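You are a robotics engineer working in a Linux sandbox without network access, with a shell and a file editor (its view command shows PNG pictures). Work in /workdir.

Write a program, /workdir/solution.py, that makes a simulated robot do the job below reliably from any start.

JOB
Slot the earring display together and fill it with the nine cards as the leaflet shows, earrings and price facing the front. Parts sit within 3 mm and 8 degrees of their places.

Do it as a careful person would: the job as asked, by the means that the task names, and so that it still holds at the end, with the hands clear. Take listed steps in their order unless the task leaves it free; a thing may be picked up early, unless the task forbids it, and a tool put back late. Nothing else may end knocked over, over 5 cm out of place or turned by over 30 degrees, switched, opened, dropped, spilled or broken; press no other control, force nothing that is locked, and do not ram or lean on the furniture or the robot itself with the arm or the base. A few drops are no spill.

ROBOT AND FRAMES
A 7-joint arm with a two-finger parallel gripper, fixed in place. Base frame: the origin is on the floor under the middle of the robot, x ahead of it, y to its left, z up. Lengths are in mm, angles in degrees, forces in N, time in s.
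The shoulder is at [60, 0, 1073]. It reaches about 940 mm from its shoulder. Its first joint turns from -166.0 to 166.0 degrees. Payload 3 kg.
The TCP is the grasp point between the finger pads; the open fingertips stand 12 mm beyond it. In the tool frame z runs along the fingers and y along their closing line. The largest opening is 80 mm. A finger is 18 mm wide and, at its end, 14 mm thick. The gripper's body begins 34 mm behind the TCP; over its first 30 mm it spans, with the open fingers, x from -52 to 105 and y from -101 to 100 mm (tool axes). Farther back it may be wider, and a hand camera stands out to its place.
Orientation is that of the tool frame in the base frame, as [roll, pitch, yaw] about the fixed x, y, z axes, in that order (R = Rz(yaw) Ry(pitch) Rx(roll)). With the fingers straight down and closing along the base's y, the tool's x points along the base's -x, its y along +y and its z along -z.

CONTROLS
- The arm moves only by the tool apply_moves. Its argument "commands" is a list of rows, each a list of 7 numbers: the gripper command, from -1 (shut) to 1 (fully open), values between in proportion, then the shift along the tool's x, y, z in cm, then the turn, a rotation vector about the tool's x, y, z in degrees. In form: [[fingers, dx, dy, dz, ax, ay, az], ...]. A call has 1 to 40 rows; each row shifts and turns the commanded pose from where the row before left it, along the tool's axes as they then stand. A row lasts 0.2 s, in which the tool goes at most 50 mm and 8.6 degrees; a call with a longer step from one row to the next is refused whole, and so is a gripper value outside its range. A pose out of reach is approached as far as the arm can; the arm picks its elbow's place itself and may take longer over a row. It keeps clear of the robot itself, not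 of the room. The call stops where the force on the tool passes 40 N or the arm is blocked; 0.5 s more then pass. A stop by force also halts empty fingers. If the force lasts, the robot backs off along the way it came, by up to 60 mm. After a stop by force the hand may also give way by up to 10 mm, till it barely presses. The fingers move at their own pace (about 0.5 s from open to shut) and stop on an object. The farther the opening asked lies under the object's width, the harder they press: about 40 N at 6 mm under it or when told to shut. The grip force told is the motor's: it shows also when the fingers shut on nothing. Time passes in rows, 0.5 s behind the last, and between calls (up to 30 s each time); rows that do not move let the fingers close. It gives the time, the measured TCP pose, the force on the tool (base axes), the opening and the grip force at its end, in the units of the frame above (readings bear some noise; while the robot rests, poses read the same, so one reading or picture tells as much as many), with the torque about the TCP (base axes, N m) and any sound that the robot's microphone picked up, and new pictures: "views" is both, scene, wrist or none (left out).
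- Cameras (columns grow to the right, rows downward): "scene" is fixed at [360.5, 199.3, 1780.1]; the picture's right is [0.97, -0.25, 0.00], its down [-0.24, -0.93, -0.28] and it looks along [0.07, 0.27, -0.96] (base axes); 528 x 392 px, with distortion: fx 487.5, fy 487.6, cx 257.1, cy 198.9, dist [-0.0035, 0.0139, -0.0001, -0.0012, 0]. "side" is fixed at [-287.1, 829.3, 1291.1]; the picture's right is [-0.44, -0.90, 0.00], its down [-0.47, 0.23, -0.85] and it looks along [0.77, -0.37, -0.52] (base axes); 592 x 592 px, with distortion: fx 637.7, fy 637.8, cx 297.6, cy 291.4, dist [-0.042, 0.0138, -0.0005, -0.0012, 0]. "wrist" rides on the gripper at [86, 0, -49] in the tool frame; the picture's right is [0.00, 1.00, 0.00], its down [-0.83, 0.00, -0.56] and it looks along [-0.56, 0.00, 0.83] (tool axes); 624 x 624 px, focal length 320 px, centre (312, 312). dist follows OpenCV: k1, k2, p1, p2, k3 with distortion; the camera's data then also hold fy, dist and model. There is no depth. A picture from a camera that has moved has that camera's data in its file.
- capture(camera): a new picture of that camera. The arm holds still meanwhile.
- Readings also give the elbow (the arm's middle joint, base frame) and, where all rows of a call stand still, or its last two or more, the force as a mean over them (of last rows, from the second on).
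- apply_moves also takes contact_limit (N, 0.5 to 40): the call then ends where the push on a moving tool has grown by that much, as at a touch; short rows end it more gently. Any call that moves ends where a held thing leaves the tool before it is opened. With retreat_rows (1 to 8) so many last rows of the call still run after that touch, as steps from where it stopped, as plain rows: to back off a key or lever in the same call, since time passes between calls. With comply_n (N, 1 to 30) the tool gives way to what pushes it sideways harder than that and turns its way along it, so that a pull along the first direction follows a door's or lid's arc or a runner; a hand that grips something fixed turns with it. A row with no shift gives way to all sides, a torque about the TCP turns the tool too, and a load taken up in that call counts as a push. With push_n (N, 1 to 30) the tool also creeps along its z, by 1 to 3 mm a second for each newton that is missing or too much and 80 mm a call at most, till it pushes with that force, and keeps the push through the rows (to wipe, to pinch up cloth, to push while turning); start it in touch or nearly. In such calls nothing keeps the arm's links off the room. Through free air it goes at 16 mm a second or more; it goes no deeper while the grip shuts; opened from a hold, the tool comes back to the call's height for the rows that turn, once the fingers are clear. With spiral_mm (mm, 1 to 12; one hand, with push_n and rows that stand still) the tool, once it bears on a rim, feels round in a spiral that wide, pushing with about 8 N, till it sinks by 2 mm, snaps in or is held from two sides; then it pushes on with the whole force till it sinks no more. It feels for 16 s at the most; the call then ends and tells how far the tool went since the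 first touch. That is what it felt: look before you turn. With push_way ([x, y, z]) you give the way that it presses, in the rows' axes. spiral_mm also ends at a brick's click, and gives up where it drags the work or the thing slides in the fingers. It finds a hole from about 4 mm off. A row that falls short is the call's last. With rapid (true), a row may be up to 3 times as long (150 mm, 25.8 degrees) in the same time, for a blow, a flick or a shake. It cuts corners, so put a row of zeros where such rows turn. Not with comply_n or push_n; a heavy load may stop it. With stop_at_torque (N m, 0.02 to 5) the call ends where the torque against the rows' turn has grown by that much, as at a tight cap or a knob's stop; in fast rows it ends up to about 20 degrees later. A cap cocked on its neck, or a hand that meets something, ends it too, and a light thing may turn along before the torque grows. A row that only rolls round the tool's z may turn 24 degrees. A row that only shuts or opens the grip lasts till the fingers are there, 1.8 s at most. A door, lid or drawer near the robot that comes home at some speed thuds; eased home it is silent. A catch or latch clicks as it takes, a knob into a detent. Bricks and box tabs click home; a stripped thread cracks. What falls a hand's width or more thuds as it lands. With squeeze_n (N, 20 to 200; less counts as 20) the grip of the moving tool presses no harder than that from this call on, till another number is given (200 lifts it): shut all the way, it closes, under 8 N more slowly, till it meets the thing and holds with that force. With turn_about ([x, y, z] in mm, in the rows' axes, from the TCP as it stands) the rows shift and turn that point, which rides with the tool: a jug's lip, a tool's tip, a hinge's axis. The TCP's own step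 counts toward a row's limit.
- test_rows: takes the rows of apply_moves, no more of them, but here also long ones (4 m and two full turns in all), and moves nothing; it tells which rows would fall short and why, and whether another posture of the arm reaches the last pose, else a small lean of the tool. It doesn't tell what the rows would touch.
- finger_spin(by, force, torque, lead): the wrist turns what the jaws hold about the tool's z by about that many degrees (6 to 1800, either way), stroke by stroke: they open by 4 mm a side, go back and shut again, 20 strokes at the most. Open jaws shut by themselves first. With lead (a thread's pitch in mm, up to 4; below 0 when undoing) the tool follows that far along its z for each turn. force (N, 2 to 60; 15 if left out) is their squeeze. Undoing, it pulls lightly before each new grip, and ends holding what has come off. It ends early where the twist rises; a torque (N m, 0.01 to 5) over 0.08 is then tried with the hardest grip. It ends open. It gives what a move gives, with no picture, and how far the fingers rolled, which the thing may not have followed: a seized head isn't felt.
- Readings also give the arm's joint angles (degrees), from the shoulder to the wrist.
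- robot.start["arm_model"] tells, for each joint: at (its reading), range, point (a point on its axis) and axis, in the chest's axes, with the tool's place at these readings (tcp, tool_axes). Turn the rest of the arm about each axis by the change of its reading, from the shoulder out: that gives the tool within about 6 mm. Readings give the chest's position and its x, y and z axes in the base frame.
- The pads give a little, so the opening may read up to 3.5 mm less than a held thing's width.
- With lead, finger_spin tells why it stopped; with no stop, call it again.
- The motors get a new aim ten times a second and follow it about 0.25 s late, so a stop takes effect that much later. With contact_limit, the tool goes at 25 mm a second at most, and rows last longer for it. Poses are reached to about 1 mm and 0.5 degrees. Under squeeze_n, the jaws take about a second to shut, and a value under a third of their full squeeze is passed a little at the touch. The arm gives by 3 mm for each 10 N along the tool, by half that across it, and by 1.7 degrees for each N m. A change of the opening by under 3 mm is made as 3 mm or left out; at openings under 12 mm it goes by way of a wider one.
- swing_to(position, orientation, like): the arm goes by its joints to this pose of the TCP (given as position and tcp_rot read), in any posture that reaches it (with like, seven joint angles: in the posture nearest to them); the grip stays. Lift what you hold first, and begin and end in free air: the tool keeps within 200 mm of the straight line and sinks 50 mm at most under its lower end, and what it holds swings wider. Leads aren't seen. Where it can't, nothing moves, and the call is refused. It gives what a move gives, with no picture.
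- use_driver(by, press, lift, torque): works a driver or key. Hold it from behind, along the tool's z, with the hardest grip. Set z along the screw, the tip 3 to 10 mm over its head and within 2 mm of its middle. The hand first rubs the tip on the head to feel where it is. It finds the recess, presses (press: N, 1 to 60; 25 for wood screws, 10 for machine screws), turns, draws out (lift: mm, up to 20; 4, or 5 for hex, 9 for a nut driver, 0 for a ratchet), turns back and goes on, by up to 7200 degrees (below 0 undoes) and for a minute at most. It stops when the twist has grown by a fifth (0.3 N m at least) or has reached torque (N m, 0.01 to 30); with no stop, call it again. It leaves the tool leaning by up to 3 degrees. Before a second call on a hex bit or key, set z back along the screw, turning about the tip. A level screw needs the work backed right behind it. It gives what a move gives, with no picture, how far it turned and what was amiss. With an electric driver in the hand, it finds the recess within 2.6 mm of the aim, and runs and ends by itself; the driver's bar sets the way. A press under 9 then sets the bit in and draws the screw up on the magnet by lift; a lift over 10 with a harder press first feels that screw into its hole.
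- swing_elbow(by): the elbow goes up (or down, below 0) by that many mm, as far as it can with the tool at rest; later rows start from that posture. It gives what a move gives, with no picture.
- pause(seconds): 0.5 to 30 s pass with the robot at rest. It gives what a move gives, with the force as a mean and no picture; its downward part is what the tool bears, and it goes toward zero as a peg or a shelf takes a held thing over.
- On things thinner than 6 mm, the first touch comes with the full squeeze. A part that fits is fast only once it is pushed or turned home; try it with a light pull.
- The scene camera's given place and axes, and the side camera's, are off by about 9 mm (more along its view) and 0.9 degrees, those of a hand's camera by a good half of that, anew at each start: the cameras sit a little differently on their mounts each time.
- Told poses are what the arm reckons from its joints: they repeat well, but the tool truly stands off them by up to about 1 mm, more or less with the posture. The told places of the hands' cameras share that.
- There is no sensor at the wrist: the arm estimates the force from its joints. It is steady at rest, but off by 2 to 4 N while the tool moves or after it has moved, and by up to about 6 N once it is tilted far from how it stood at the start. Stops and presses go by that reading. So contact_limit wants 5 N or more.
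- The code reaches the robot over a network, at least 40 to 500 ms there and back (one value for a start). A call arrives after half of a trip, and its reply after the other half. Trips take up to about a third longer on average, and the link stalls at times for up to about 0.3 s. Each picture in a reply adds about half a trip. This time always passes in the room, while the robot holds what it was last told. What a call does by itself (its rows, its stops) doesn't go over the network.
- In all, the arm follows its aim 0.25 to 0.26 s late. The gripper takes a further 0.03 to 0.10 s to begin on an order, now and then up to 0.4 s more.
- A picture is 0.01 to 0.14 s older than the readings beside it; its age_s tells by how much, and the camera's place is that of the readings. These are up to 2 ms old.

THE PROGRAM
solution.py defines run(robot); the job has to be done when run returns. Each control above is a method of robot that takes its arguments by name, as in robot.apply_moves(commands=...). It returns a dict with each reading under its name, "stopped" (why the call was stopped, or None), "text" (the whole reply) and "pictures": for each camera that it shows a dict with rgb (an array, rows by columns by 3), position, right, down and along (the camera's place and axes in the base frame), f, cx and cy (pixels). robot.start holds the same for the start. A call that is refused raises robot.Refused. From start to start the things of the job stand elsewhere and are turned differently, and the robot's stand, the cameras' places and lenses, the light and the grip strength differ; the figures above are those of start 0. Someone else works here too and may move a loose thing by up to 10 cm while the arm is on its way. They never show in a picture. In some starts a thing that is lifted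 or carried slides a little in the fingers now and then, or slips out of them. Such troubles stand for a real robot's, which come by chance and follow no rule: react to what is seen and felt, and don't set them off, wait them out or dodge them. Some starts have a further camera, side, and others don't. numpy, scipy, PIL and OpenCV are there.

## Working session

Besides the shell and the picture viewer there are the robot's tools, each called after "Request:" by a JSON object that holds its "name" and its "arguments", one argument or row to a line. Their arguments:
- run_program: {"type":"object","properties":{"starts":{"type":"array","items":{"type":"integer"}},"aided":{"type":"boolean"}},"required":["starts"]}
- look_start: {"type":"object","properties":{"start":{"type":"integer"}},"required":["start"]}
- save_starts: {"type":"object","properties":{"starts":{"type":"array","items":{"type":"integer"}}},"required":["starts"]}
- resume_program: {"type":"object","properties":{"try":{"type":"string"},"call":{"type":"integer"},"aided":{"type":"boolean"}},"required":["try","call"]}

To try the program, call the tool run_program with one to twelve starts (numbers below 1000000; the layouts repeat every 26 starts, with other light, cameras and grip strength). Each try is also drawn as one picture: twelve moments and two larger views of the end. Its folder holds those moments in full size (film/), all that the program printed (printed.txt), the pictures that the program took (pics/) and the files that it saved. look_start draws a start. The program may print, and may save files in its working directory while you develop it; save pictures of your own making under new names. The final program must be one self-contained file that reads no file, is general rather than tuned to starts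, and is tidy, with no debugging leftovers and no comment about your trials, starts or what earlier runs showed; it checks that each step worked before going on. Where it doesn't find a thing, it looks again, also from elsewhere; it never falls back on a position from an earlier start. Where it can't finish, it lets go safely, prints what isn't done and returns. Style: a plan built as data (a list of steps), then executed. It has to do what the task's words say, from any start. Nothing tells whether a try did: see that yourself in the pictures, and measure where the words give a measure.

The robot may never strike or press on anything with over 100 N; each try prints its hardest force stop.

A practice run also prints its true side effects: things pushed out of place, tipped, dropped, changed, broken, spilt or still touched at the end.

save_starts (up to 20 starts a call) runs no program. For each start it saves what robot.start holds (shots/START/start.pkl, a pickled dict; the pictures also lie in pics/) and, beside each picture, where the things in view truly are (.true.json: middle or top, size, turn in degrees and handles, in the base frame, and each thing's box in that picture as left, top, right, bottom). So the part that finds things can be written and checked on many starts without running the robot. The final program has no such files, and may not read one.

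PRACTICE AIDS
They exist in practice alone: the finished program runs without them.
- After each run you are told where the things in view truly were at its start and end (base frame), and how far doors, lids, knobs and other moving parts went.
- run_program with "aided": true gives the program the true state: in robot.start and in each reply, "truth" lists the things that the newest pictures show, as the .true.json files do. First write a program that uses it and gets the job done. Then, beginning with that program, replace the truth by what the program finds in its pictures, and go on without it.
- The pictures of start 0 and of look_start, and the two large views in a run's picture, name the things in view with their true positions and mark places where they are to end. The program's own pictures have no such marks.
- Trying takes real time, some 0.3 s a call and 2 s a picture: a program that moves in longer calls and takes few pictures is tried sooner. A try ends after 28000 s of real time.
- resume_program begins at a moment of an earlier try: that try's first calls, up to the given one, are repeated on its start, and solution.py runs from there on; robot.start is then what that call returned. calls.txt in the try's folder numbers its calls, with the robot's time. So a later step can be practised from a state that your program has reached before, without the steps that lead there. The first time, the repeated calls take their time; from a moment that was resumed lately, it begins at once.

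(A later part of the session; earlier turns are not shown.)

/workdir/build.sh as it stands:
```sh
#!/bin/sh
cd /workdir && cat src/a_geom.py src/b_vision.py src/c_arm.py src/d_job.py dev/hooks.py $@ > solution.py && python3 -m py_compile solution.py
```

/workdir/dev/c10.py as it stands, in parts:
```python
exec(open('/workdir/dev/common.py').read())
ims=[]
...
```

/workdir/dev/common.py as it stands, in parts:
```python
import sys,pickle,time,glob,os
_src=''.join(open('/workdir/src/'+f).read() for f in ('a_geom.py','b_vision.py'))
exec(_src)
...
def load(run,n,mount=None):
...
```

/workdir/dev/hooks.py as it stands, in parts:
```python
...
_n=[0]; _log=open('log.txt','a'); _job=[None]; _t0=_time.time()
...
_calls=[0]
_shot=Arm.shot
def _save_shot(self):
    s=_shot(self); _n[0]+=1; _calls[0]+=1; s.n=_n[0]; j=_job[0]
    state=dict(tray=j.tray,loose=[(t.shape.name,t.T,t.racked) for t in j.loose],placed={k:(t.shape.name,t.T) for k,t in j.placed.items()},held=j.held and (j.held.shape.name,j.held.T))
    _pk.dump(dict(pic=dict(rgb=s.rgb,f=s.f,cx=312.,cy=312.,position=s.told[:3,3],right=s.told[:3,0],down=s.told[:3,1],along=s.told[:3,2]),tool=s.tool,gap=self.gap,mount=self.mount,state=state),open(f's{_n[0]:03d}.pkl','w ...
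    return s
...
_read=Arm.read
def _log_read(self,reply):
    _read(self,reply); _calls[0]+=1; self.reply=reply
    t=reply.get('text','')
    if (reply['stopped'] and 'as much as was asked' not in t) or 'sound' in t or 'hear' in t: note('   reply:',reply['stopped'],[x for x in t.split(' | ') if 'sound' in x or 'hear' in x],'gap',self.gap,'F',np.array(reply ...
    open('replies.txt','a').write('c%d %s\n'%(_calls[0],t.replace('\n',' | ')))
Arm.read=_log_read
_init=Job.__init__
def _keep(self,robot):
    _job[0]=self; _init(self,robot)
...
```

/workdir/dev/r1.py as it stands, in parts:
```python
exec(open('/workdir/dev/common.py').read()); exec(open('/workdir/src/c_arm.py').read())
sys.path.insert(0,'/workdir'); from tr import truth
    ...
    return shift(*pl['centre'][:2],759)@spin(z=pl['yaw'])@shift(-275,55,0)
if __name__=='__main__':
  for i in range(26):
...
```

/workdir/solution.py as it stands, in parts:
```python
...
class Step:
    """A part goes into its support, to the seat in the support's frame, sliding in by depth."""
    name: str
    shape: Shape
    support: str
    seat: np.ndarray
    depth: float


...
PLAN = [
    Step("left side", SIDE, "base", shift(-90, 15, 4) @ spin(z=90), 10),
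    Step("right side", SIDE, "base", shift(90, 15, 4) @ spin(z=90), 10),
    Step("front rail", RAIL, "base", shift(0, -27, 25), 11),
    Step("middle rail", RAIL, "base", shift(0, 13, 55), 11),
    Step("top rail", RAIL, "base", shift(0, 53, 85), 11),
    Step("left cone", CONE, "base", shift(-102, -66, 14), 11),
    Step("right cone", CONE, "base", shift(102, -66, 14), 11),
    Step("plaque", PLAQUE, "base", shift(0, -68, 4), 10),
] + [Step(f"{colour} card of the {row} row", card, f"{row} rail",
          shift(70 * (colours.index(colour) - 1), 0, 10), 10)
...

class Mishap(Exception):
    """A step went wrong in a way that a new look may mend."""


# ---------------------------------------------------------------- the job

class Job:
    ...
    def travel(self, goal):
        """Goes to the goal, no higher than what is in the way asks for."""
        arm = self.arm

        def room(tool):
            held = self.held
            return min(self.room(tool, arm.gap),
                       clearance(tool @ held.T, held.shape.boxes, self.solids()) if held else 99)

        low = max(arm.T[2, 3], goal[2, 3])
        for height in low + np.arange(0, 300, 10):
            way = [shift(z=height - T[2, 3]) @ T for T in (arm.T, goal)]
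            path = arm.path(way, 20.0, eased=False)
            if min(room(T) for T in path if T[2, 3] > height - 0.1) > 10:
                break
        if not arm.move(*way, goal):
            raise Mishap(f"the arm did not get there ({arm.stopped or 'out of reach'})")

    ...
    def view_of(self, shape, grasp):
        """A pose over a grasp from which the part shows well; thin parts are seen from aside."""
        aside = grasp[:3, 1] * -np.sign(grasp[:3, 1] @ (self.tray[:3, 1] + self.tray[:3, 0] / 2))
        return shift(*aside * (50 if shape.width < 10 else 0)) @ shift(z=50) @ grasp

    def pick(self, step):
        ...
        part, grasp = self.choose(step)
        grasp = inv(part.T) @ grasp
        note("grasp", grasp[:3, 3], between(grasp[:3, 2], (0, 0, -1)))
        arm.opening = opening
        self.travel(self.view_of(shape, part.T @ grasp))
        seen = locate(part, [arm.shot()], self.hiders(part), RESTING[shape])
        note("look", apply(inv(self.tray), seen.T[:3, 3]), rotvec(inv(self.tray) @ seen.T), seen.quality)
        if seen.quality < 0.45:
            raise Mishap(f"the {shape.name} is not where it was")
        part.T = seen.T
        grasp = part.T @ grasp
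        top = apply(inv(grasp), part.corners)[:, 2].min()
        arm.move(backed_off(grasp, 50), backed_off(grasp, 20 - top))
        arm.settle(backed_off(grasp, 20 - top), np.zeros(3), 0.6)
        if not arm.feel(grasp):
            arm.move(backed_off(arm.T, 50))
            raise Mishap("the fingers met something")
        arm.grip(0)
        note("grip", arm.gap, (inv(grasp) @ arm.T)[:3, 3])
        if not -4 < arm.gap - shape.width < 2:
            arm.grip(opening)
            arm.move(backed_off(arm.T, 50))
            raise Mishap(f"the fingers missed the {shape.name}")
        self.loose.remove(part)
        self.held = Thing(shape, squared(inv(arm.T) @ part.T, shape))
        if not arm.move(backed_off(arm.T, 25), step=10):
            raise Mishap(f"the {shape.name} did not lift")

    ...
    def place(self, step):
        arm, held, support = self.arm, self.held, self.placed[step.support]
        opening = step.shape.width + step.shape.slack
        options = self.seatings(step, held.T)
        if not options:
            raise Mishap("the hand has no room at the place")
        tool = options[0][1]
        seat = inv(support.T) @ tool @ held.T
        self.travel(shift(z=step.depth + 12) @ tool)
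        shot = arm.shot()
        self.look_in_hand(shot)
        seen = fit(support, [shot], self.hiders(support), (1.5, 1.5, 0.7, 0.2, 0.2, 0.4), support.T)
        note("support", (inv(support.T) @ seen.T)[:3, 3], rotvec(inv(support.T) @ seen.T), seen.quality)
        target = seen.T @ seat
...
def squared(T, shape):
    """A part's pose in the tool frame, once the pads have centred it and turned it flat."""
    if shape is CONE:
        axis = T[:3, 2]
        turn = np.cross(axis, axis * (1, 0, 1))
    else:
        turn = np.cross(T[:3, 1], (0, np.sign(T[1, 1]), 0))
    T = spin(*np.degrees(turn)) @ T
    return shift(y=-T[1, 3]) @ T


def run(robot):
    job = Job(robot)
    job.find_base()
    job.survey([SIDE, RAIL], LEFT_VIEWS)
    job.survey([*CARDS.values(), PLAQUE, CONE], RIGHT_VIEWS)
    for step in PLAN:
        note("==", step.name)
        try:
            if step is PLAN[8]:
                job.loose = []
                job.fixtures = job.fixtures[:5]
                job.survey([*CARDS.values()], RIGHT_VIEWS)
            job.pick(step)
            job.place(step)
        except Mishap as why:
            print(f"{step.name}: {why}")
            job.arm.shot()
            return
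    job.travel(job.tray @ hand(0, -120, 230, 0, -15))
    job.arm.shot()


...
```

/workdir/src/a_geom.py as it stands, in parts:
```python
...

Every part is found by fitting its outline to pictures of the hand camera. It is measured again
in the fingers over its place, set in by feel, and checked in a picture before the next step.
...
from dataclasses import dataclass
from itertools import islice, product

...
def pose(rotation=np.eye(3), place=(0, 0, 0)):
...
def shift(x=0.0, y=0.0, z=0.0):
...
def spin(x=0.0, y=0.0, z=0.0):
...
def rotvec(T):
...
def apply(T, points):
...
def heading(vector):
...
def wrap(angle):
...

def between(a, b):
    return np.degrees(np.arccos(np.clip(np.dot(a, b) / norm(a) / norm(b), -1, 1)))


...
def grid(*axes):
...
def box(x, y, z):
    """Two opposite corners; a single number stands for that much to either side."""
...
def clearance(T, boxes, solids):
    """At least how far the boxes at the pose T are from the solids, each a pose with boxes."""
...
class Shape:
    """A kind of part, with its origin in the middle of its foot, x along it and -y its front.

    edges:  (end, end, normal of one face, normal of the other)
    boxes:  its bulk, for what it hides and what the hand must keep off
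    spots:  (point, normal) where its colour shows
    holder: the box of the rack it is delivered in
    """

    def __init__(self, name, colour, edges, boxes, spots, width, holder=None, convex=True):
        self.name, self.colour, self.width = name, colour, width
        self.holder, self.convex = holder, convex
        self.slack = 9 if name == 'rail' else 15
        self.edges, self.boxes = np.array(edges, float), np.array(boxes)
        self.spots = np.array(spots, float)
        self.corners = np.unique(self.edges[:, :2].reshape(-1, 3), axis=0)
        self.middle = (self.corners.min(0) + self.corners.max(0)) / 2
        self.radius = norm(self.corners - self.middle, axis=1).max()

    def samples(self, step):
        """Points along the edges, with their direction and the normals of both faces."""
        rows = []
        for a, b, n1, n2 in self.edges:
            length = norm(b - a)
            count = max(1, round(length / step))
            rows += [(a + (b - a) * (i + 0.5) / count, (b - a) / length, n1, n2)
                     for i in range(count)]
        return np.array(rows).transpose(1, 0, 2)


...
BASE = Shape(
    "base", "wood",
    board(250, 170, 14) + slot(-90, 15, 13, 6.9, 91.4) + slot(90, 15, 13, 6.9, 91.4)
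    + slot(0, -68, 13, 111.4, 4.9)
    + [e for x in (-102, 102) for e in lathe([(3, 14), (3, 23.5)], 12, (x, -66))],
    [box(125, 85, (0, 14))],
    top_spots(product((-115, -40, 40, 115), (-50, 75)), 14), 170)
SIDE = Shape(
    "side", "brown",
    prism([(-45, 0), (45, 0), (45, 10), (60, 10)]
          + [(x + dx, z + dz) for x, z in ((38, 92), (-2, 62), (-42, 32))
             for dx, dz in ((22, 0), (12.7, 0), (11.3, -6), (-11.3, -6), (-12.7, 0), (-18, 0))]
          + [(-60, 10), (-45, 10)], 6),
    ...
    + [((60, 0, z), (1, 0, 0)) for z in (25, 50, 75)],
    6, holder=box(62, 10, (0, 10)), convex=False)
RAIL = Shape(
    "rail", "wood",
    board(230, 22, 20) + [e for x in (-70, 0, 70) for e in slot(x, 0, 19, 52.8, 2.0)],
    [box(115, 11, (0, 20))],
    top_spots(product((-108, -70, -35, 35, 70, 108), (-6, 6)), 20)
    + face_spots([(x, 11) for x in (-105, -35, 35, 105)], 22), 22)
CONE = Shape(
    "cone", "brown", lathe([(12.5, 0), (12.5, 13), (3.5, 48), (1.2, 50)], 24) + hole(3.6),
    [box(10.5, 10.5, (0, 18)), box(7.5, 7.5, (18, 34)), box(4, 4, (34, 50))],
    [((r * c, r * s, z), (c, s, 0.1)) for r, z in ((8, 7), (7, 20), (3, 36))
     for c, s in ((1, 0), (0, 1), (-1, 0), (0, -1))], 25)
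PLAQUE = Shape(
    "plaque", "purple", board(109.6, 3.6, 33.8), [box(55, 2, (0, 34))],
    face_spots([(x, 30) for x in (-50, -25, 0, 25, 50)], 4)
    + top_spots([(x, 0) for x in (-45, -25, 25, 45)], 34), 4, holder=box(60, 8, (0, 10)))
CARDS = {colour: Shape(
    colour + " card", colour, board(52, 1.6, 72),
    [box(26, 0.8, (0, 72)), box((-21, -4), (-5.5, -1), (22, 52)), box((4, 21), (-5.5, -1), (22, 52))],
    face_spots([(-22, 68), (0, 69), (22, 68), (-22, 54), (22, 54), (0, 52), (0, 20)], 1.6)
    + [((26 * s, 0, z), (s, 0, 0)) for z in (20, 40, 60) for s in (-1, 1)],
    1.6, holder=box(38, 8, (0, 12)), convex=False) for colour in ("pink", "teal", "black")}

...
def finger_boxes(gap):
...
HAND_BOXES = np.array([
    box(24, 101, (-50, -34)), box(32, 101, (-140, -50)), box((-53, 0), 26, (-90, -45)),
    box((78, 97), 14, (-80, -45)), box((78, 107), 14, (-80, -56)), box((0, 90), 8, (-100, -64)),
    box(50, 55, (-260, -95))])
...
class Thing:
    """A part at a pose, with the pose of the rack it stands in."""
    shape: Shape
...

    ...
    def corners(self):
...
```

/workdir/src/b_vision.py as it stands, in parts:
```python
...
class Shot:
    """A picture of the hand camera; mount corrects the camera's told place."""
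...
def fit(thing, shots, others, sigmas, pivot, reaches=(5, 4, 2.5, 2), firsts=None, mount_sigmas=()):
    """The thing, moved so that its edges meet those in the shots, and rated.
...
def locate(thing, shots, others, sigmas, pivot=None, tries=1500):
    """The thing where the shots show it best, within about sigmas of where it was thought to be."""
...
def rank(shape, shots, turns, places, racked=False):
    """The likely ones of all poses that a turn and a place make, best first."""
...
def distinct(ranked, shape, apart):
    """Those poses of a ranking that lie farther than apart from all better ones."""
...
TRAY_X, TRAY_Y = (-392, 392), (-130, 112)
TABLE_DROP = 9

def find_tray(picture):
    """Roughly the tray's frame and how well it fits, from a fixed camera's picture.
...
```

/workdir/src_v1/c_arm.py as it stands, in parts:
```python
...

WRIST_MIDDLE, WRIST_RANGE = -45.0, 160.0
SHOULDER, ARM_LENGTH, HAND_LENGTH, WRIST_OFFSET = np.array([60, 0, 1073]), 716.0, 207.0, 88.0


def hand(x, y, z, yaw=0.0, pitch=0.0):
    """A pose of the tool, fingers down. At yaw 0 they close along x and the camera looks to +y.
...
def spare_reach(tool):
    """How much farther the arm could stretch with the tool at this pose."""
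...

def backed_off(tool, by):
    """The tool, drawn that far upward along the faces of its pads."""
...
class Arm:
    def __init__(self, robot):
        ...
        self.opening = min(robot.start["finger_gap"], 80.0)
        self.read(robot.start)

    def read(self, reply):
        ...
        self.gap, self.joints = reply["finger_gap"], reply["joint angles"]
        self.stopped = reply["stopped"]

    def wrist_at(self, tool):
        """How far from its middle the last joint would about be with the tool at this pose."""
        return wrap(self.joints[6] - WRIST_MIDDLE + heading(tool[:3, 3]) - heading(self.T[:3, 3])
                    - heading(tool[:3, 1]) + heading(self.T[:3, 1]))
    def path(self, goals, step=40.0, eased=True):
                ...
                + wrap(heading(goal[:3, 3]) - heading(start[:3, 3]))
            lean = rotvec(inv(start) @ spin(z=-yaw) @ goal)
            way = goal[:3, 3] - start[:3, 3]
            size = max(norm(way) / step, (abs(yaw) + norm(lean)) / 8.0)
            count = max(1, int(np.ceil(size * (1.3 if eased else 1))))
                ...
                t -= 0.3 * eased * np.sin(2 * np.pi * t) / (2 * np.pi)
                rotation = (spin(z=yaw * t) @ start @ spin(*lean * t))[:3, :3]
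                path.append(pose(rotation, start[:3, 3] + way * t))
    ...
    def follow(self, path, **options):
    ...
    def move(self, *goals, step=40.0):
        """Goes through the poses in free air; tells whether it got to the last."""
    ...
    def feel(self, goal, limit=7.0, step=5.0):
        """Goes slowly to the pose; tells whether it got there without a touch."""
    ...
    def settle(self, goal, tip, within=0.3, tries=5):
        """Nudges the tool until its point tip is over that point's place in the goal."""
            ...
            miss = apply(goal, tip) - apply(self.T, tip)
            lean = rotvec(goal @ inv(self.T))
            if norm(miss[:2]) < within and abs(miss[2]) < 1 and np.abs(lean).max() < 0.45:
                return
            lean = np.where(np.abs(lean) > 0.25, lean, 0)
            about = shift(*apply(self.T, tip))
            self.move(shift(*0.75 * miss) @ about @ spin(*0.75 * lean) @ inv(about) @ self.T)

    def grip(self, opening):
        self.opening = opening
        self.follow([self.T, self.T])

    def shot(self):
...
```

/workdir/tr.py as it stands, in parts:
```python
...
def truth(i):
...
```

```bash
cd /workdir && python3 - <<'E'
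p='src/a_geom.py'; s=open(p).read()
s=s.replace("from itertools import islice, product","from functools import lru_cache\nfrom itertools import chain, islice, product")
s=s.replace('''def between(a, b):''','''def levelled(T):
    return shift(*T[:3, 3]) @ spin(z=heading(T[:3, 1]) - 90)


def between(a, b):''')
old=s[s.index('    edges:  (end'):s.index("        self.edges, self.boxes")]
s=s.replace(old,'''    edges:   (end, end, normal of one face, normal of the other)
    boxes:   its bulk, for what it hides and what the hand must keep off
    spots:   (point, normal) where its colour shows
    holds:   (x, z) where the middle of the pads may take it, the best first
    width:   between the pads; opening: of the fingers on their way to it
    turns:   about its z, that leave it the same
    holder:  the box of the rack it is delivered in
    """

    def __init__(self, name, colour, edges, boxes, spots, holds=(), width=0, opening=0,
                 turns=(0,), holder=None, convex=True):
        self.name, self.colour, self.holder, self.convex = name, colour, holder, convex
        self.holds, self.width, self.opening, self.turns = holds, width, opening, turns
''')
s=s.replace("(-50, 75)), 14), 170)","(-50, 75)), 14))")
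s=s.replace("    6, holder=box(62","    [(30, 68), (44, 78)], 6, 21, holder=box(62")
s=s.replace("105)], 22), 22)","105)], 22),\n    [(0, 10), (-35, 10), (35, 10)], 22, 31, turns=(0, 180))")
s=s.replace("(0, -1))], 25)","(0, -1))],\n    [(0, 12), (0, 16), (0, 44)], 25, 40, turns=range(0, 360, 15))")
s=s.replace("34), 4, holder=box(60","34),\n    [(0, 34), (-30, 34), (30, 34)], 4, 19, holder=box(60")
s=s.replace("    1.6, holder=box(38, 8, (0, 12)), convex=False) for colour",'    [(0, 67), (-20, 66), (20, 66)], 1.6, 17, holder=box(38, 8, (0, 12)), convex=False)\n    for colour')
s=s.replace('''"""A part at a pose, with the pose of the rack it stands in."""''','''"""A part at a pose, with how well that pose fitted the pictures and its guess."""''')
open(p,'w').write(s)

p='src/c_arm.py'; s=open(p).read()
s=s.replace('''def hand(x''','''class Mishap(Exception):
    """Something went wrong that a new look and a new try may mend."""


def hand(x''')
s=s.replace('''def backed_off(''','''def lean(tool):
    return between(tool[:3, 2], (0, 0, -1))


def backed_off(''')
s=s.replace("lean = rotvec(inv(start)","tilt = rotvec(inv(start)").replace("norm(lean)) / 8.0","norm(tilt)) / 8.0").replace("spin(*lean * t)","spin(*tilt * t)")
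s=s.replace("lean = rotvec(goal @","tilt = rotvec(goal @").replace("np.abs(lean).max()","np.abs(tilt).max()").replace("lean = np.where(np.abs(lean) > 0.25, lean, 0)","tilt = np.where(np.abs(tilt) > 0.25, tilt, 0)").replace("0.75 * lean","0.75 * tilt")
s=s.replace('''80.0)
        self.read''','''80.0)
        self.held_gap = 0.0
        self.read''')
s=s.replace('''        self.stopped = reply["stopped"]
''','''        self.stopped = reply["stopped"]
        if self.gap < self.held_gap / 2:
            self.held_gap = 0.0
            raise Mishap("the part slipped out of the fingers")
''')
s=s.replace('''        self.opening = opening
        self.follow([self.T, self.T])
''','''        self.opening, self.held_gap = opening, 0.0
        self.follow([self.T, self.T])
        self.held_gap = self.gap if opening == 0 and self.gap > 0.35 else 0.0
''')
open(p,'w').write(s)
E
cat > src/d_job.py <<'E'


# ---------------------------------------------------------------- the plan

@dataclass
class Step:
    """A part goes into its support, to the seat in the support's frame, sliding in by depth."""
    name: str
    shape: Shape
    support: str
    seat: np.ndarray
    depth: float


ROWS = {"front": ("pink", "teal", "black"), "middle": ("teal", "black", "pink"),
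        "top": ("black", "pink", "teal")}
PLAN = [
    Step("left side", SIDE, "base", shift(-90, 15, 4) @ spin(z=90), 10),
    Step("right side", SIDE, "base", shift(90, 15, 4) @ spin(z=90), 10),
    Step("front rail", RAIL, "base", shift(0, -27, 25), 11),
    Step("middle rail", RAIL, "base", shift(0, 13, 55), 11),
    Step("top rail", RAIL, "base", shift(0, 53, 85), 11),
    Step("left cone", CONE, "base", shift(-102, -66, 14), 11),
    Step("right cone", CONE, "base", shift(102, -66, 14), 11),
    Step("plaque", PLAQUE, "base", shift(0, -68, 4), 10),
] + [Step(f"{colour} card of the {row} row", card, f"{row} rail",
          shift(70 * (colours.index(colour) - 1), 0, 10), 10)
     for row, colours in ROWS.items() for colour, card in CARDS.items()]

BASE_VIEWS = [hand(0, -15, 120), hand(0, 20, 105, 0, 20), hand(20, 0, 140, 90),
              hand(10, 0, 105, 90, 25), hand(0, 10, 150, 170)]
SURVEY = [((SIDE, RAIL), [hand(-290, -20, 230), hand(-340, -40, 200, -30)]),
          ((*CARDS.values(), PLAQUE, CONE), [hand(250, -30, 220), hand(200, -70, 170, -20)])]
AREAS = [(450, -50), (450, 60), (270, -30), (-270, -30), (0, -60), (-450, -20)]
PARKED = hand(0, -120, 230, 0, -15)

ATTEMPTS = 6
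SURE, LIKELY, POSSIBLE = 0.82, 0.7, 0.48
IN_RACK, ON_FLAT = (1.5, 1.5, 0.4, 2.5, 0.1, 0.5), (3, 3, 0.5, 0.4, 0.4, 3)


@dataclass
class Spot:
    """Where a part is put: its pose, how deep it slides in, and what it is fitted into."""
    T: np.ndarray
    depth: float = 0.0
    support: Thing = None
    cost: float = 0.0


def resting(shape, turn):
    """The pose of a part, so turned, that rests with its middle over the origin."""
    T = shift(*-apply(turn, shape.middle)) @ turn
    return shift(z=-apply(T, shape.corners)[:, 2].min()) @ T


def stances(shape, fallen):
    """The ways in which a part may stand in the tray's frame, or lie if it may have fallen."""
    if shape is RAIL:
        return [spin(z=a) for a in span(90, 2)]
    if shape is SIDE:
        return [spin(z=0), spin(z=180)]
    if shape is CONE:
        return [np.eye(4)] + [resting(CONE, spin(z=a) @ spin(y=tilt)) for a in range(0, 360, 12)
                              for tilt in (90, 104.4) if fallen]
    return [spin(x=a) for a in ((0,) if shape is PLAQUE else (0, 3, 5.5, -5.5))]


@lru_cache(maxsize=None)
def grasps(shape):
    """All the ways to hold a part, as (cost, pose of the tool in the part's frame)."""
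    yaws = shape.turns if shape is CONE else (90, -90)
    options = [(i + 3 * (yaw < 0), hand(x, 0, z, yaw, pitch) @ shift(z=-6))
               for i, (x, z) in enumerate(shape.holds) for yaw in yaws
               for pitch in span(135 if shape is CONE else 55, 5)]
    return [(cost, T) for cost, T in options
            if clearance(T, HAND_BOXES, [(np.eye(4), shape.boxes)]) > 1.5]


def squared(T, shape):
    """A part's pose in the tool frame, once the pads have centred it and turned it flat."""
    if shape is CONE:
        turn = np.cross(T[:3, 2], T[:3, 2] * (1, 0, 1))
    else:
        turn = np.cross(T[:3, 1], (0, np.sign(T[1, 1]), 0))
    T = spin(*np.degrees(turn)) @ T
    return shift(y=-T[1, 3]) @ T


# ---------------------------------------------------------------- the job

class Job:
    def __init__(self, robot):
        self.robot, self.arm = robot, Arm(robot)
        self.tray, self.fixtures, self.racks = np.eye(4), [], []
        self.loose, self.placed, self.held = [], {}, None
        self.phantoms, self.shunned = [], []

    # What stands where

    def parts(self, but=None):
        return [t.solid for t in (*self.loose, *self.placed.values()) if t is not but]

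    def solids(self, but=None):
        return self.parts(but) + self.fixtures + [(t.T, t.shape.holder[None]) for t in self.racks]

    def hiders(self, but=None):
        held = [(self.arm.T @ self.held.T, self.held.shape.boxes)] if self.held else []
        return self.parts(but) + held

    def missing(self, shape):
        return sum(step.shape is shape and step.name not in self.placed for step in PLAN) \
            - sum(t.shape is shape for t in self.loose)

    def ground(self, around, reach, step):
        """Places on the mat, the base and the table, about a point of the tray's frame."""
        x, y = (grid(span(reach[0], step), span(reach[1], step)) + around[:2]).T
        mat = (np.abs(x) < TRAY_X[1]) & (y > TRAY_Y[0]) & (y < TRAY_Y[1])
        z = np.where((np.abs(x) < 125) & (np.abs(y) < 85), 14, np.where(mat, 0, -TABLE_DROP))
        return apply(self.tray, np.c_[x, y, z][y > TABLE_EDGE])

    # Finding things

    def find_base(self):
        """Finds the display's base, and with it how the hand camera really sits on its mount."""
        arm = self.arm
        tray, score = find_tray(self.robot.start["pictures"]["scene"])
        home = shift(*arm.T[:2, 3] * (360 / norm(arm.T[:2, 3]) - 1), 30) @ arm.T
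        for aside in (45, -45):
            if score < 0.35:
                arm.move(spin(z=aside) @ home)
                picture = self.robot.capture(camera="scene")["pictures"]["scene"]
                tray, score = max((tray, score), find_tray(picture), key=lambda r: r[1])

        def base_in(shot, near, reach, height, turn):
            turns = [spin(z=heading(near[:3, 0]) + a) for a in span(turn, 1.5)]
            places = apply(near, grid(span(reach, 3), span(reach, 3), span(height, height / 8)))
            fits = [fit(Thing(BASE, T), [shot], [], (10, 10, 10, 1.5, 1.5, 3), T, (8, 6, 4, 2))
                    for T in islice(distinct(rank(BASE, [shot], turns, places), BASE, 4), 3)]
            return max(fits, key=lambda t: t.quality, default=Thing(BASE, near))

        arm.move(tray @ hand(0, -20, 270))
        shots = [arm.shot()]
        firsts = [base_in(shots[0], tray, 45, 56, 4.5)]
        tray = levelled(firsts[0].T)
        for view in BASE_VIEWS:
            arm.move(tray @ view)
            shots.append(arm.shot())
            firsts.append(base_in(shots[-1], tray, 24, 24, 1.5))
        base = fit(Thing(BASE, tray), shots, [], (10, 10, 10, 1, 1, 3), tray, (2.5, 3, 2, 2),
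                   firsts, mount_sigmas=(5, 5, 5, 0.6, 0.6, 0.6))
        arm.mount = shots[0].mount
        note("base", base.T[:3, 3], rotvec(base.T), base.quality, arm.mount[:3, 3])
        self.placed["base"], self.tray = base, levelled(base.T)
        self.fixtures = [
            (self.tray, np.array([box(TRAY_X, TRAY_Y, (-50, 0)),
                                  box(900, (TABLE_EDGE, 600), (-50, -TABLE_DROP))])),
            (self.tray @ shift(0, 144, 0) @ spin(x=-30), box(218, (0, 20), (-12, 420))[None])]

    def measure(self, part, shots, tries=1500):
        sigmas = IN_RACK if part.racked else ON_FLAT
        return locate(part, shots, self.hiders(part), sigmas, levelled(part.T), tries)

    def sightings(self, shape, shots, places, fallen=False):
        """Time and again, the best fit of a part of this kind where none is known to be."""
        racked = shape.holder is not None
        turns = [pose(self.tray[:3, :3]) @ turn for turn in stances(shape, fallen)]
        ranked = islice(distinct(rank(shape, shots, turns, places, racked), shape, 8), 80)
        guesses, fits = [Thing(shape, T, racked) for T in ranked], {}

        def unknown(thing):
            return clearance(thing.T, shape.boxes, self.parts() if racked else self.solids()) > -3 \
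                and all(t.shape is not shape or norm(t.middle - thing.middle) > 15
                        for t in self.loose + self.phantoms)

        while True:
            for guess in islice(filter(unknown, guesses), 5):
                fits[guess] = fits.get(guess) or self.measure(guess, shots, 300)
            yield max(filter(unknown, fits.values()), key=lambda t: t.quality,
                      default=Thing(shape, self.tray))

    def learn(self, part):
        note("found", part.shape.name, apply(inv(self.tray), part.T[:3, 3]), (inv(self.tray) @ part.T)[:3, 2], part.quality)
        self.loose.append(part)
        if part.racked and all(norm(t.T[:3, 3] - part.T[:3, 3]) > 15 for t in self.racks):
            self.racks.append(Thing(part.shape, levelled(part.T)))

    def survey(self):
        """Forgets where the loose parts were, and finds them from above."""
        self.loose = []
        places = self.ground((0, -10), (440, 150), 2.5)
        for shapes, views in SURVEY:
            for view in views:
                if any(map(self.missing, shapes)):
                    self.travel(self.tray @ view)
                    shot = self.arm.shot()
                for shape in filter(self.missing, shapes):
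                    for part in islice(self.sightings(shape, [shot], places), self.missing(shape)):
                        if part.quality < (LIKELY if part.racked else SURE):
                            break
                        self.learn(part)

    def outlooks(self, point, distance):
        """Poses of the hand from which to see a point, each from a new side."""
        here = shift(*point) @ pose(self.tray[:3, :3])
        options = [(abs(yaw) / 60, here @ hand(0, 0, 0, yaw, pitch) @ shift(z=-distance))
                   for yaw in span(150, 30) for pitch in span(30, 15)]
        sights = []
        for _, tool in sorted(self.possible(options, self.arm.opening), key=lambda o: o[0]):
            sight = point - apply(tool, CAMERA)
            if all(between(sight, other) > 25 for other in sights):
                sights.append(sight)
                yield tool

    def search(self, shape, first=()):
        """Looks at one area after the other, from several sides, for a part that is missing."""
        best = Thing(shape, self.tray)
        for x, y in chain(first, AREAS):
            shots = []
            for view in islice(self.outlooks(apply(self.tray, (x, y, 0)), 150), 4):
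                self.travel(view)
                shots.append(self.arm.shot())
            seen = next(self.sightings(shape, shots, self.ground((x, y), (120, 120), 3), True))
            note("search", (x, y), len(shots), apply(inv(self.tray), seen.middle), seen.quality)
            best = max(best, seen, key=lambda t: t.quality)
            if best.quality > LIKELY:
                break
        if best.quality < POSSIBLE:
            raise Mishap(f"no {shape.name} can be found")
        self.learn(best)

    def examine(self, part, view, measure):
        """The part as it shows from the view and, while that leaves doubt, from more sides."""
        shots = []
        for tool in chain([view], islice(self.outlooks(part.middle, 60 + part.shape.radius), 3)):
            self.travel(tool)
            shots.append(self.arm.shot())
            seen = measure(part, shots)
            note("look", apply(inv(self.tray), seen.T[:3, 3]), rotvec(inv(part.T) @ seen.T), seen.quality)
            if seen.quality > SURE:
                break
        return seen

    # Getting about

    def room(self, tool, opening, but=None):
        return clearance(tool, np.concatenate([HAND_BOXES, finger_boxes(opening)]),
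                         self.solids(but))

    def travel(self, goal):
        """Goes to the goal, no higher than what is in the way asks for."""
        arm = self.arm

        def room(tool):
            held = self.held
            return min(self.room(tool, max(arm.gap, arm.opening)),
                       clearance(tool @ held.T, held.shape.boxes, self.solids()) if held else 99)

        low = max(arm.T[2, 3], goal[2, 3])
        for height in low + np.arange(0, 300, 10):
            way = [shift(z=height - T[2, 3]) @ T for T in (arm.T, goal)]
            path = arm.path(way, 20.0, eased=False)
            if min(room(T) for T in path if T[2, 3] > height - 0.1) > 10:
                break
        if not arm.move(*way, goal):
            self.shunned.append(goal)
            raise Mishap(f"the arm did not get there ({arm.stopped or 'out of reach'})")

    def possible(self, options, opening, but=None):
        """Those (cost, tool, ...) that are in reach and have room on the way down, easy first."""
        reachable = []
        for cost, tool, *rest in options:
            if tool[2, 2] < -0.56:
                wrist = abs(self.arm.wrist_at(tool))
                spare = min(spare_reach(backed_off(tool, by)) for by in (0, 50))
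                if wrist < WRIST_RANGE and 0 < spare < 400 - 2.5 * lean(tool):
                    cost += lean(tool) / 10 + max(0, wrist - 110) / 10 + 60 / (spare + 6)
                    reachable.append((cost, tool, *rest))
        for cost, tool, *rest in sorted(reachable, key=lambda o: o[0]):
            if self.room(tool, opening, but) > 0.5:
                room = min(self.room(backed_off(tool, by), opening, but) for by in (0, 12, 25, 50))
                cost += 2 * max(0, 5 - room) + 10 * sum(
                    norm(T[:2, 3] - tool[:2, 3]) < 60 and norm(rotvec(inv(T) @ tool)) < 12
                    for T in self.shunned)
                if room > 0.5:
                    yield (cost, tool, *rest)

    # Choosing

    def seating(self, shape, held, spots):
        """The best (cost, tool, spot) that brings a part, held at that pose, to one of the spots."""
        wish = self.tray[:3, 0] if shape is RAIL else -self.tray[:3, 1]
        tools = [(spot, spot.T @ spin(z=a) @ inv(held)) for spot in spots for a in shape.turns]
        options = [(spot.cost + between(T[:3, 0], wish) / 30 * (len(shape.turns) > 1), T, spot)
                   for spot, T in tools]
        return min(islice(self.possible(options, shape.opening), 4), key=lambda o: o[0],
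                   default=None)

    def choose(self, shape, spots, firm):
        """The best (cost, part, grasp) to take a loose part to one of the spots."""
        options = []
        for part in (t for t in self.loose if t.shape is shape):
            behind = apply(inv(self.tray), part.middle)[1] / 10
            tools = [(cost, part.T @ T, T) for cost, T in grasps(shape)
                     if not (firm and shape is CONE and apply(T, (0, 0, 6))[2] > 20)]
            ways = ((cost, T, self.seating(shape, inv(T), spots))
                    for cost, _, T in self.possible(tools, shape.opening, part))
            options += islice(((cost + end[0] + behind, part, T) for cost, T, end in ways if end), 25)
        return min(options, key=lambda o: o[0], default=None)

    def stopovers(self, shape):
        """Lists of spots where a part may be put down to be taken anew, the most useful first."""
        if shape.holder is not None:
            return [[Spot(rack.T, 10, cost=norm(rack.T[:2, 3]) / 20) for rack in self.racks
                     if rack.shape is shape
                     and all(norm(t.T[:3, 3] - rack.T[:3, 3]) > 15 for t in self.loose)]]
        places = [self.tray @ shift(x, y, 0) for x in span(330, 30) for y in (-90, -60, -30, 0)]
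        around = shape.boxes + box(0, 0, (1, 40))
        here = max(places, key=lambda T: min(clearance(T, around, self.solids()[:0] + self.parts()
                                                       + self.solids()[len(self.parts()) + 1:]), 110)
                   - norm(T[:2, 3]) / 20)
        if shape is not CONE:
            return [[Spot(here)]]
        return [[Spot(here @ resting(CONE, spin(z=a) @ spin(y=tilt)), cost=tilt / 4)
                 for a in (range(0, 360, 90) if tilt else [0])]
                for tilt in (0, 12, 24, 104.4)]

    def view_of(self, shape, grasp):
        """A pose over a grasp from which the part shows well; thin parts are seen from aside."""
        aside = grasp[:3, 1] * -np.sign(grasp[:3, 1] @ (self.tray[:3, 1] + self.tray[:3, 0] / 2))
        return shift(*aside * (50 if shape.width < 10 else 0)) @ shift(z=50) @ grasp

    # Taking and putting

    def pick(self, part, grasp):
        arm, shape = self.arm, part.shape
        note("grasp", grasp[:3, 3], lean(part.T @ grasp))
        arm.opening = shape.opening
        seen = self.examine(part, self.view_of(shape, part.T @ grasp), self.measure)
        if seen.quality < (POSSIBLE if shape is CONE else LIKELY):
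            self.phantoms += [part] * (part.quality < LIKELY)
            raise Mishap(f"the {shape.name} is not where it was")
        part.T = seen.T
        tool = part.T @ grasp
        clear = backed_off(tool, 14 + part.corners[:, 2].max() - tool[2, 3] + 6)
        self.travel(backed_off(tool, 50))
        arm.move(clear)
        arm.settle(clear, np.zeros(3), 0.6)
        if not arm.feel(tool):
            self.shunned.append(tool)
            arm.move(backed_off(arm.T, 50))
            raise Mishap("the fingers met something")
        arm.grip(0)
        note("grip", arm.gap, (inv(tool) @ arm.T)[:3, 3])
        if not arm.held_gap or arm.gap > shape.width + 2:
            arm.grip(shape.opening)
            arm.move(backed_off(arm.T, 50))
            self.phantoms += [part] * (part.quality < LIKELY)
            raise Mishap(f"the fingers missed the {shape.name}")
        self.loose.remove(part)
        self.held = Thing(shape, squared(inv(arm.T) @ part.T, shape))
        if not arm.move(shift(z=25) @ arm.T, step=10):
            raise Mishap(f"the {shape.name} did not lift")

    def look_in_hand(self, shot):
        held, tool = self.held, self.arm.T
        sigmas = (0.2, 0.5, 0.2, 0.5, 0.1, 0.5) if held.shape.width < 2 else (2.5, 0.5, 2.5, 0.5, 4, 0.5)
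        seen = locate(Thing(held.shape, tool @ held.T), [shot], [], sigmas, tool)
        change = inv(tool) @ seen.T @ inv(held.T)
        note("in hand", apply(change, held.T[:3, 3]) - held.T[:3, 3], rotvec(change), seen.quality)
        held.T = inv(tool) @ seen.T

    def put(self, spots):
        """Sets the held part down at one of the spots and lets go. Gives it as it stands."""
        arm, held, shape = self.arm, self.held, self.held.shape
        choice = self.seating(shape, held.T, spots)
        if not choice:
            raise Mishap("the hand has no room at the place")
        _, tool, spot = choice
        target = tool @ held.T
        self.travel(shift(z=spot.depth + 12) @ tool)
        shot = arm.shot()
        self.look_in_hand(shot)
        if spot.support:
            support = spot.support
            seen = fit(support, [shot], self.hiders(support), (1.5, 1.5, 0.7, 0.2, 0.2, 0.4), support.T)
            note("support", (inv(support.T) @ seen.T)[:3, 3], rotvec(inv(support.T) @ seen.T), seen.quality)
            target = seen.T @ inv(support.T) @ target
        for dx, dy in ((0, 0), (1.5, 0), (-1.5, 0), (0, 1.2), (0, -1.2), (3, 0), (-3, 0)):
            aim = target @ shift(dx, dy, 0) @ inv(held.T)
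            arm.settle(shift(z=spot.depth + 4) @ aim, held.T[:3, 3])
            free = arm.feel(shift(z=-3) @ aim, 12.0, step=2.0)
            short = (arm.T @ held.T)[2, 3] - target[2, 3]
            off = (inv(target) @ arm.T @ held.T)
            note("in", (dx, dy), free, off[:3, 3], rotvec(off))
            if short < 4 or not spot.depth:
                break
            arm.move(shift(z=spot.depth + 4 - short) @ arm.T, step=10)
        else:
            raise Mishap(f"the {shape.name} does not go in")
        part = Thing(shape, target)
        self.let_go(part)
        return part

    def let_go(self, part):
        arm = self.arm
        arm.grip(part.shape.opening)
        self.held = None
        arm.move(backed_off(arm.T, 22 + part.corners[:, 2].max() - arm.T[2, 3]), step=15)

    def check(self, step, view):
        """Tells whether a step's part shows at its seat; if not, the step counts as not done."""
        part = self.placed[step.name]
        sigmas = (1, 1, 1.5, 3 if step.shape.width < 5 else 1, 0.5, 0.5)
        seen = self.examine(part, view, lambda t, shots: locate(t, shots, self.hiders(t), sigmas))
        off = inv(part.T) @ seen.T
        note("check", off[:3, 3], rotvec(off), seen.quality)
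        if seen.quality > 0.6 and step.shape is not CONE:
            part.T = seen.T

    def attempt(self, step):
        """Takes a part to the step's seat or, where no one grasp will do for that, nearer to it."""
        shape, support = step.shape, self.placed[step.support]
        if not any(t.shape is shape for t in self.loose):
            self.search(shape)
        seat = [Spot(support.T @ step.seat, step.depth, support)]
        for spots in [seat] + self.stopovers(shape):
            choice = self.choose(shape, spots, firm=spots is seat)
            if choice:
                break
        else:
            raise Mishap(f"no {shape.name} can be taken")
        self.pick(*choice[1:])
        part = self.put(spots)
        if spots is seat:
            self.placed[step.name] = part
            self.check(step, self.view_of(shape, part.T @ choice[2]))
        else:
            note("stopover", apply(inv(self.tray), part.T[:3, 3]), part.T[:3, 2])
            if shape is CONE and part.T[2, 2] > 0.5:
                part.T = shift(*part.T[:2, 3], self.tray[2, 3])
            part.racked, part.quality = shape.holder is not None, 1.0
            self.loose.append(part)

    def recover(self):
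        arm = self.arm
        arm.shot()
        if self.held and arm.held_gap:
            self.put(chain(*self.stopovers(self.held.shape)[:1]))
        self.held = None
        arm.grip(40)
        self.survey()

    def carry_out(self, step):
        for _ in range(ATTEMPTS):
            try:
                self.attempt(step)
            except Mishap as why:
                print(f"{step.name}: {why}")
                note("MISHAP", why)
                self.recover()
            if step.name in self.placed:
                return True
        return False


def run(robot):
    job = Job(robot)
    job.find_base()
    job.survey()
    for step in PLAN:
        note("==", step.name)
        try:
            if not job.carry_out(step):
                break
        except Mishap as why:
            print(f"gave up: {why}")
            return
    job.travel(job.tray @ PARKED)
    job.arm.shot()
E
python3 - <<'E'
p='/workdir/src/b_vision.py'; s=open(p).read()
s=s.replace("TABLE_DROP = 9","TABLE_DROP, TABLE_EDGE = 9, -155")
open(p,'w').write(s)
p='/workdir/src/c_arm.py'; s=open(p).read()
s=s.replace("WRIST_MIDDLE, WRIST_RANGE = -45.0, 160.0\n","WRIST_MIDDLE, WRIST_RANGE = -45.0, 160.0\nCAMERA = (86, 0, -49)\n")
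open(p,'w').write(s)
p='/workdir/dev/hooks.py'; s=open(p).read()
s=s.replace("s=_shot(self); _n[0]+=1;","_r=self.robot.capture(camera='wrist'); s=Shot(_r['pictures']['wrist'],self.T,self.gap,self.mount); _n[0]+=1;")
s=s.replace("mount=self.mount,state=state)","mount=self.mount,state=state,truth=_r.get('truth'))")
s=s.replace("    _read(self,reply); _calls[0]+=1; self.reply=reply\n","    _calls[0]+=1; self.reply=reply\n")
s=s.replace("""t.replace('\\n',' | ')))\n""","""t.replace('\\n',' | ')))\n    _read(self,reply)\n""")
s=s.replace("'gap',self.gap,'F'","'gap',reply['finger_gap'],'F'")
open(p,'w').write(s)
E
cat > dev/plan_all.py <<'E'
import sys
exec(''.join(open('/workdir/src/'+f).read() for f in ('a_geom.py','b_vision.py','c_arm.py','d_job.py')))
def note(*a): pass
sys.path.insert(0,'/workdir'); from tr import truth
import pickle,time
np.set_printoptions(precision=1,suppress=True,linewidth=160)
def trayof(i):
    pl=[t for t in truth(i) if 'plaque' in t['name']][0]
    return shift(*pl['centre'][:2],759)@spin(z=pl['yaw'])@shift(-275,55,0)
class R: pass
def lying(x,y,yaw,tilt=104.4): return shift(x,y,-9)@resting(CONE,spin(z=yaw)@spin(y=tilt))
AWK={10:lying(445,77,5,90),13:shift(414,-102,-9),17:lying(459,-19,11),18:lying(451,12,2),22:shift(414,111,-9),23:lying(455,13,2),25:lying(459,-54,-2),3:shift(177,-48,0)}
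def mock(i):
    r=R(); r.start=pickle.load(open(f'/workdir/shots/{i}/start.pkl','rb')); j=Job(r); D=j.tray=trayof(i)
    j.placed['base']=Thing(BASE,D)
    j.fixtures=[(D,np.array([box(TRAY_X,TRAY_Y,(-50,0)),box(900,(-155,600),(-50,-TABLE_DROP))])),(D@shift(0,144,0)@spin(x=-30),box(218,(0,20),(-12,420))[None])]
    for t in [Thing(SIDE,D@shift(-275,y,0),True) for y in (50,95)]+[Thing(PLAQUE,D@shift(275,-55,0),True)]+[Thing(c,D@shift(x,y,0)@spin(x=5.4),True) for c,x in zip(CARDS.values(),(199.5,275,350.5)) for y in (-5,45,95)]: j.learn(t)
    j.loose+=[Thing(RAIL,D@shift(-272,y,0)) for y in (-90,-45,0)]
    j.loose+=[Thing(CONE,D@T) for T in (shift(180,-110,0),AWK.get(i,shift(280,-110,0)))]
    return j
if __name__=='__main__':
  for i in map(int,sys.argv[1:]):
    j=mock(i); o=[]; t0=time.time(); D=j.tray
    for step in PLAN:
      shape=step.shape
      for k in range(4):
        seat=[Spot(j.placed[step.support].T@step.seat,step.depth)]
        for n,spots in enumerate([seat]+j.stopovers(shape)):
            c=j.choose(shape,spots,spots is seat)
            if c: break
        if not c:
            o.append('FAIL '+step.name); j.loose.remove([t for t in j.loose if t.shape is shape][0]); j.placed[step.name]=Thing(shape,seat[0].T); break
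        _,part,G=c; g=part.T@G; room=j.room(g,shape.opening,part)
        j.loose.remove(part); _,tool,spot=j.seating(shape,inv(G),spots); r2=j.room(tool,shape.opening); T=tool@inv(G)
        if n or lean(g)>7 or spare_reach(g)<12: o.append('%s%s: pad%s lean%.0f/%.0f yaw%.0f/%.0f sp%.0f/%.0f r%.0f/%.0f'%(step.name.replace(' card of the',''),' via%d %s'%(n,apply(inv(D),T[:3,3])) if n else '',apply(G,(0,0,6))[::2],lean(g),lean(tool),wrap(heading((inv(D)@g)[:3,1])-180),wrap(heading((inv(D)@tool)[:3,1])-180),spare_reach(g),spare_reach(tool),room,r2))
        if not n: j.placed[step.name]=Thing(shape,T@spin(x=4.5*(shape.width<2))); break
        if shape is CONE and T[2,2]>.5: T=shift(*T[:2,3],759)
        j.loose.append(Thing(shape,T,shape.holder is not None))
    print(i,'%.0fs'%(time.time()-t0),'\n     '.join(o),flush=True)
E
python3 dev/plan_all.py 3 10 13 22 & python3 dev/plan_all.py 15 17 23 11 > /tmp/o2; wait; cat /tmp/o2
```

```text
3 5s right side via1 [-275.   50.    0.]: pad[44. 78.] lean25/25 yaw90/90 sp7/50 r7/10
     right cone: pad[ 0. 16.] lean15/15 yaw-15/0 sp211/240 r3/8
     black top row: pad[ 0. 67.] lean7/5 yaw90/90 sp18/60 r46/23
10 4s right cone via3 [-270.   -79.8    5.1]: pad[ 0. 12.] lean15/51 yaw95/0 sp6/119 r4/5
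13 4s right side: pad[30. 68.] lean10/10 yaw90/180 sp14/99 r7/37
22 4s FAIL right cone
     black top row: pad[ 0. 67.] lean7/5 yaw90/90 sp19/85 r46/23
15 4s right side: pad[44. 78.] lean10/10 yaw90/180 sp7/33 r12/35
     black top row: pad[-20.  66.] lean11/10 yaw90/90 sp13/62 r44/23
17 5s right cone via3 [-270.   -79.8    5.1]: pad[ 0. 12.] lean29/51 yaw101/0 sp15/55 r3/5
23 9s right cone via4 [-270.  -114.2   15.3]: pad[ 0. 12.] lean16/16 yaw-88/0 sp10/285 r2/4
     right cone via4 [-180.  -114.2   15.3]: pad[ 0. 12.] lean1/1 yaw0/0 sp245/269 r6/5
     right cone via4 [-330.  -114.2   15.3]: pad[ 0. 12.] lean1/1 yaw0/0 sp269/221 r5/6
     right cone via3 [-220.2  -90.     5.1]: pad[ 0. 12.] lean29/51 yaw-180/90 sp117/169 r3/5
     black top row: pad[-20.  66.] lean11/10 yaw90/90 sp18/126 r44/23
11 4s black middle row: pad[-20.  66.] lean11/10 yaw90/90 sp17/119 r18/13
     pink top row: pad[ 0. 67.] lean7/5 yaw90/90 sp18/75 r21/23
     teal top row: pad[-20.  66.] lean16/15 yaw90/90 sp9/74 r17/12
     black top row: pad[-20.  66.] lean45/45 yaw90/90 sp2/61 r32/23
```

```bash
cd /workdir && cat > dev/p22.py <<'E'
exec(open('/workdir/dev/plan_all.py').read().split("if __name__")[0])
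j=mock(22); D=j.tray; part=j.loose[-1]
print('shoulder',apply(inv(D),SHOULDER))
res=[]
for z in (12,25,35,44,48):
  for yaw in range(0,360,5):
    for pitch in range(-50,51,5):
      for roll in (-15,-10,-5,0,5,10,15):
        g=part.T@hand(0,0,z,yaw,pitch)@spin(x=roll)@shift(z=-6)
        sp=min(spare_reach(backed_off(g,b)) for b in (0,50))
        if sp>-3 and abs(j.arm.wrist_at(g))<165:
            r=j.room(g,40 if z<30 else 26,part)
            if r>-3: res.append((min(sp,r),z,yaw,pitch,roll,sp,r,j.arm.wrist_at(g)))
for z in (12,25,35,44,48):
  for rr in (0,5,10,15):
    for r in sorted([r for r in res if r[1]==z and abs(r[4])==rr],reverse=True)[:2]: print(np.array(r))
E
python3 dev/p22.py
```

```text
shoulder [  30. -653.  314.]
[ -0.   12.    0.  -25.    0.    6.3  -0.   30.3]
[  -0.    12.   180.    25.     0.     6.3   -0.  -149.7]
[ -0.   25.    0.  -25.    0.    8.9  -0.   30.3]
[  -0.    25.   180.    25.     0.     8.9   -0.  -149.7]
[ -0.9  25.  285.  -10.  -15.   -0.9  -0.4 102.7]
[ -1.8  25.  290.  -10.  -15.   -1.8   0.4  97.7]
[ -0.   35.    0.  -20.    0.    0.2  -0.   30.3]
[  -0.    35.   180.    20.     0.     0.2   -0.  -149.7]
[  0.2  35.  295.  -15.  -10.    1.3   0.2  92.7]
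[ -0.4  35.  290.  -15.  -10.    0.7  -0.4  97.8]
[   0.6   35.   180.    35.    15.     4.3    0.6 -158.6]
[  0.6  35.    0.  -35.  -15.    4.3   0.6  21.4]
[   0.5   44.   145.    20.     0.     7.4    0.5 -114.6]
[   0.5   44.   195.    25.     0.     1.4    0.5 -164.8]
[  4.1  44.  295.  -20.   -5.    4.2   4.1  93.7]
[   1.9   44.   140.    20.     5.     9.5    1.9 -111.4]
[  3.3  44.  290.  -20.  -10.   11.1   3.3  96.9]
[   3.    44.   135.    20.    10.    12.8    3.  -108.1]
[   5.9   44.   130.    15.    15.     5.9    7.1 -103.7]
[  5.3  44.  290.  -15.  -15.   10.7   5.3  96.4]
[   2.3   48.   140.    20.     0.     7.     2.3 -109.6]
[   1.9   48.   145.    20.     0.     8.     1.9 -114.6]
[  4.8  48.  295.  -20.   -5.    4.8   5.5  93.7]
[   3.5   48.   135.    20.     5.    10.     3.5 -106.4]
[   4.4   48.   130.    20.    10.    14.1    4.4 -103.1]
[   4.3   48.   135.    20.    10.    13.4    4.3 -108.1]
[  8.1  48.  125.   15.   15.    8.4   8.1 -98.7]
[   6.5   48.   130.    15.    15.     6.5    8.9 -103.7]
```

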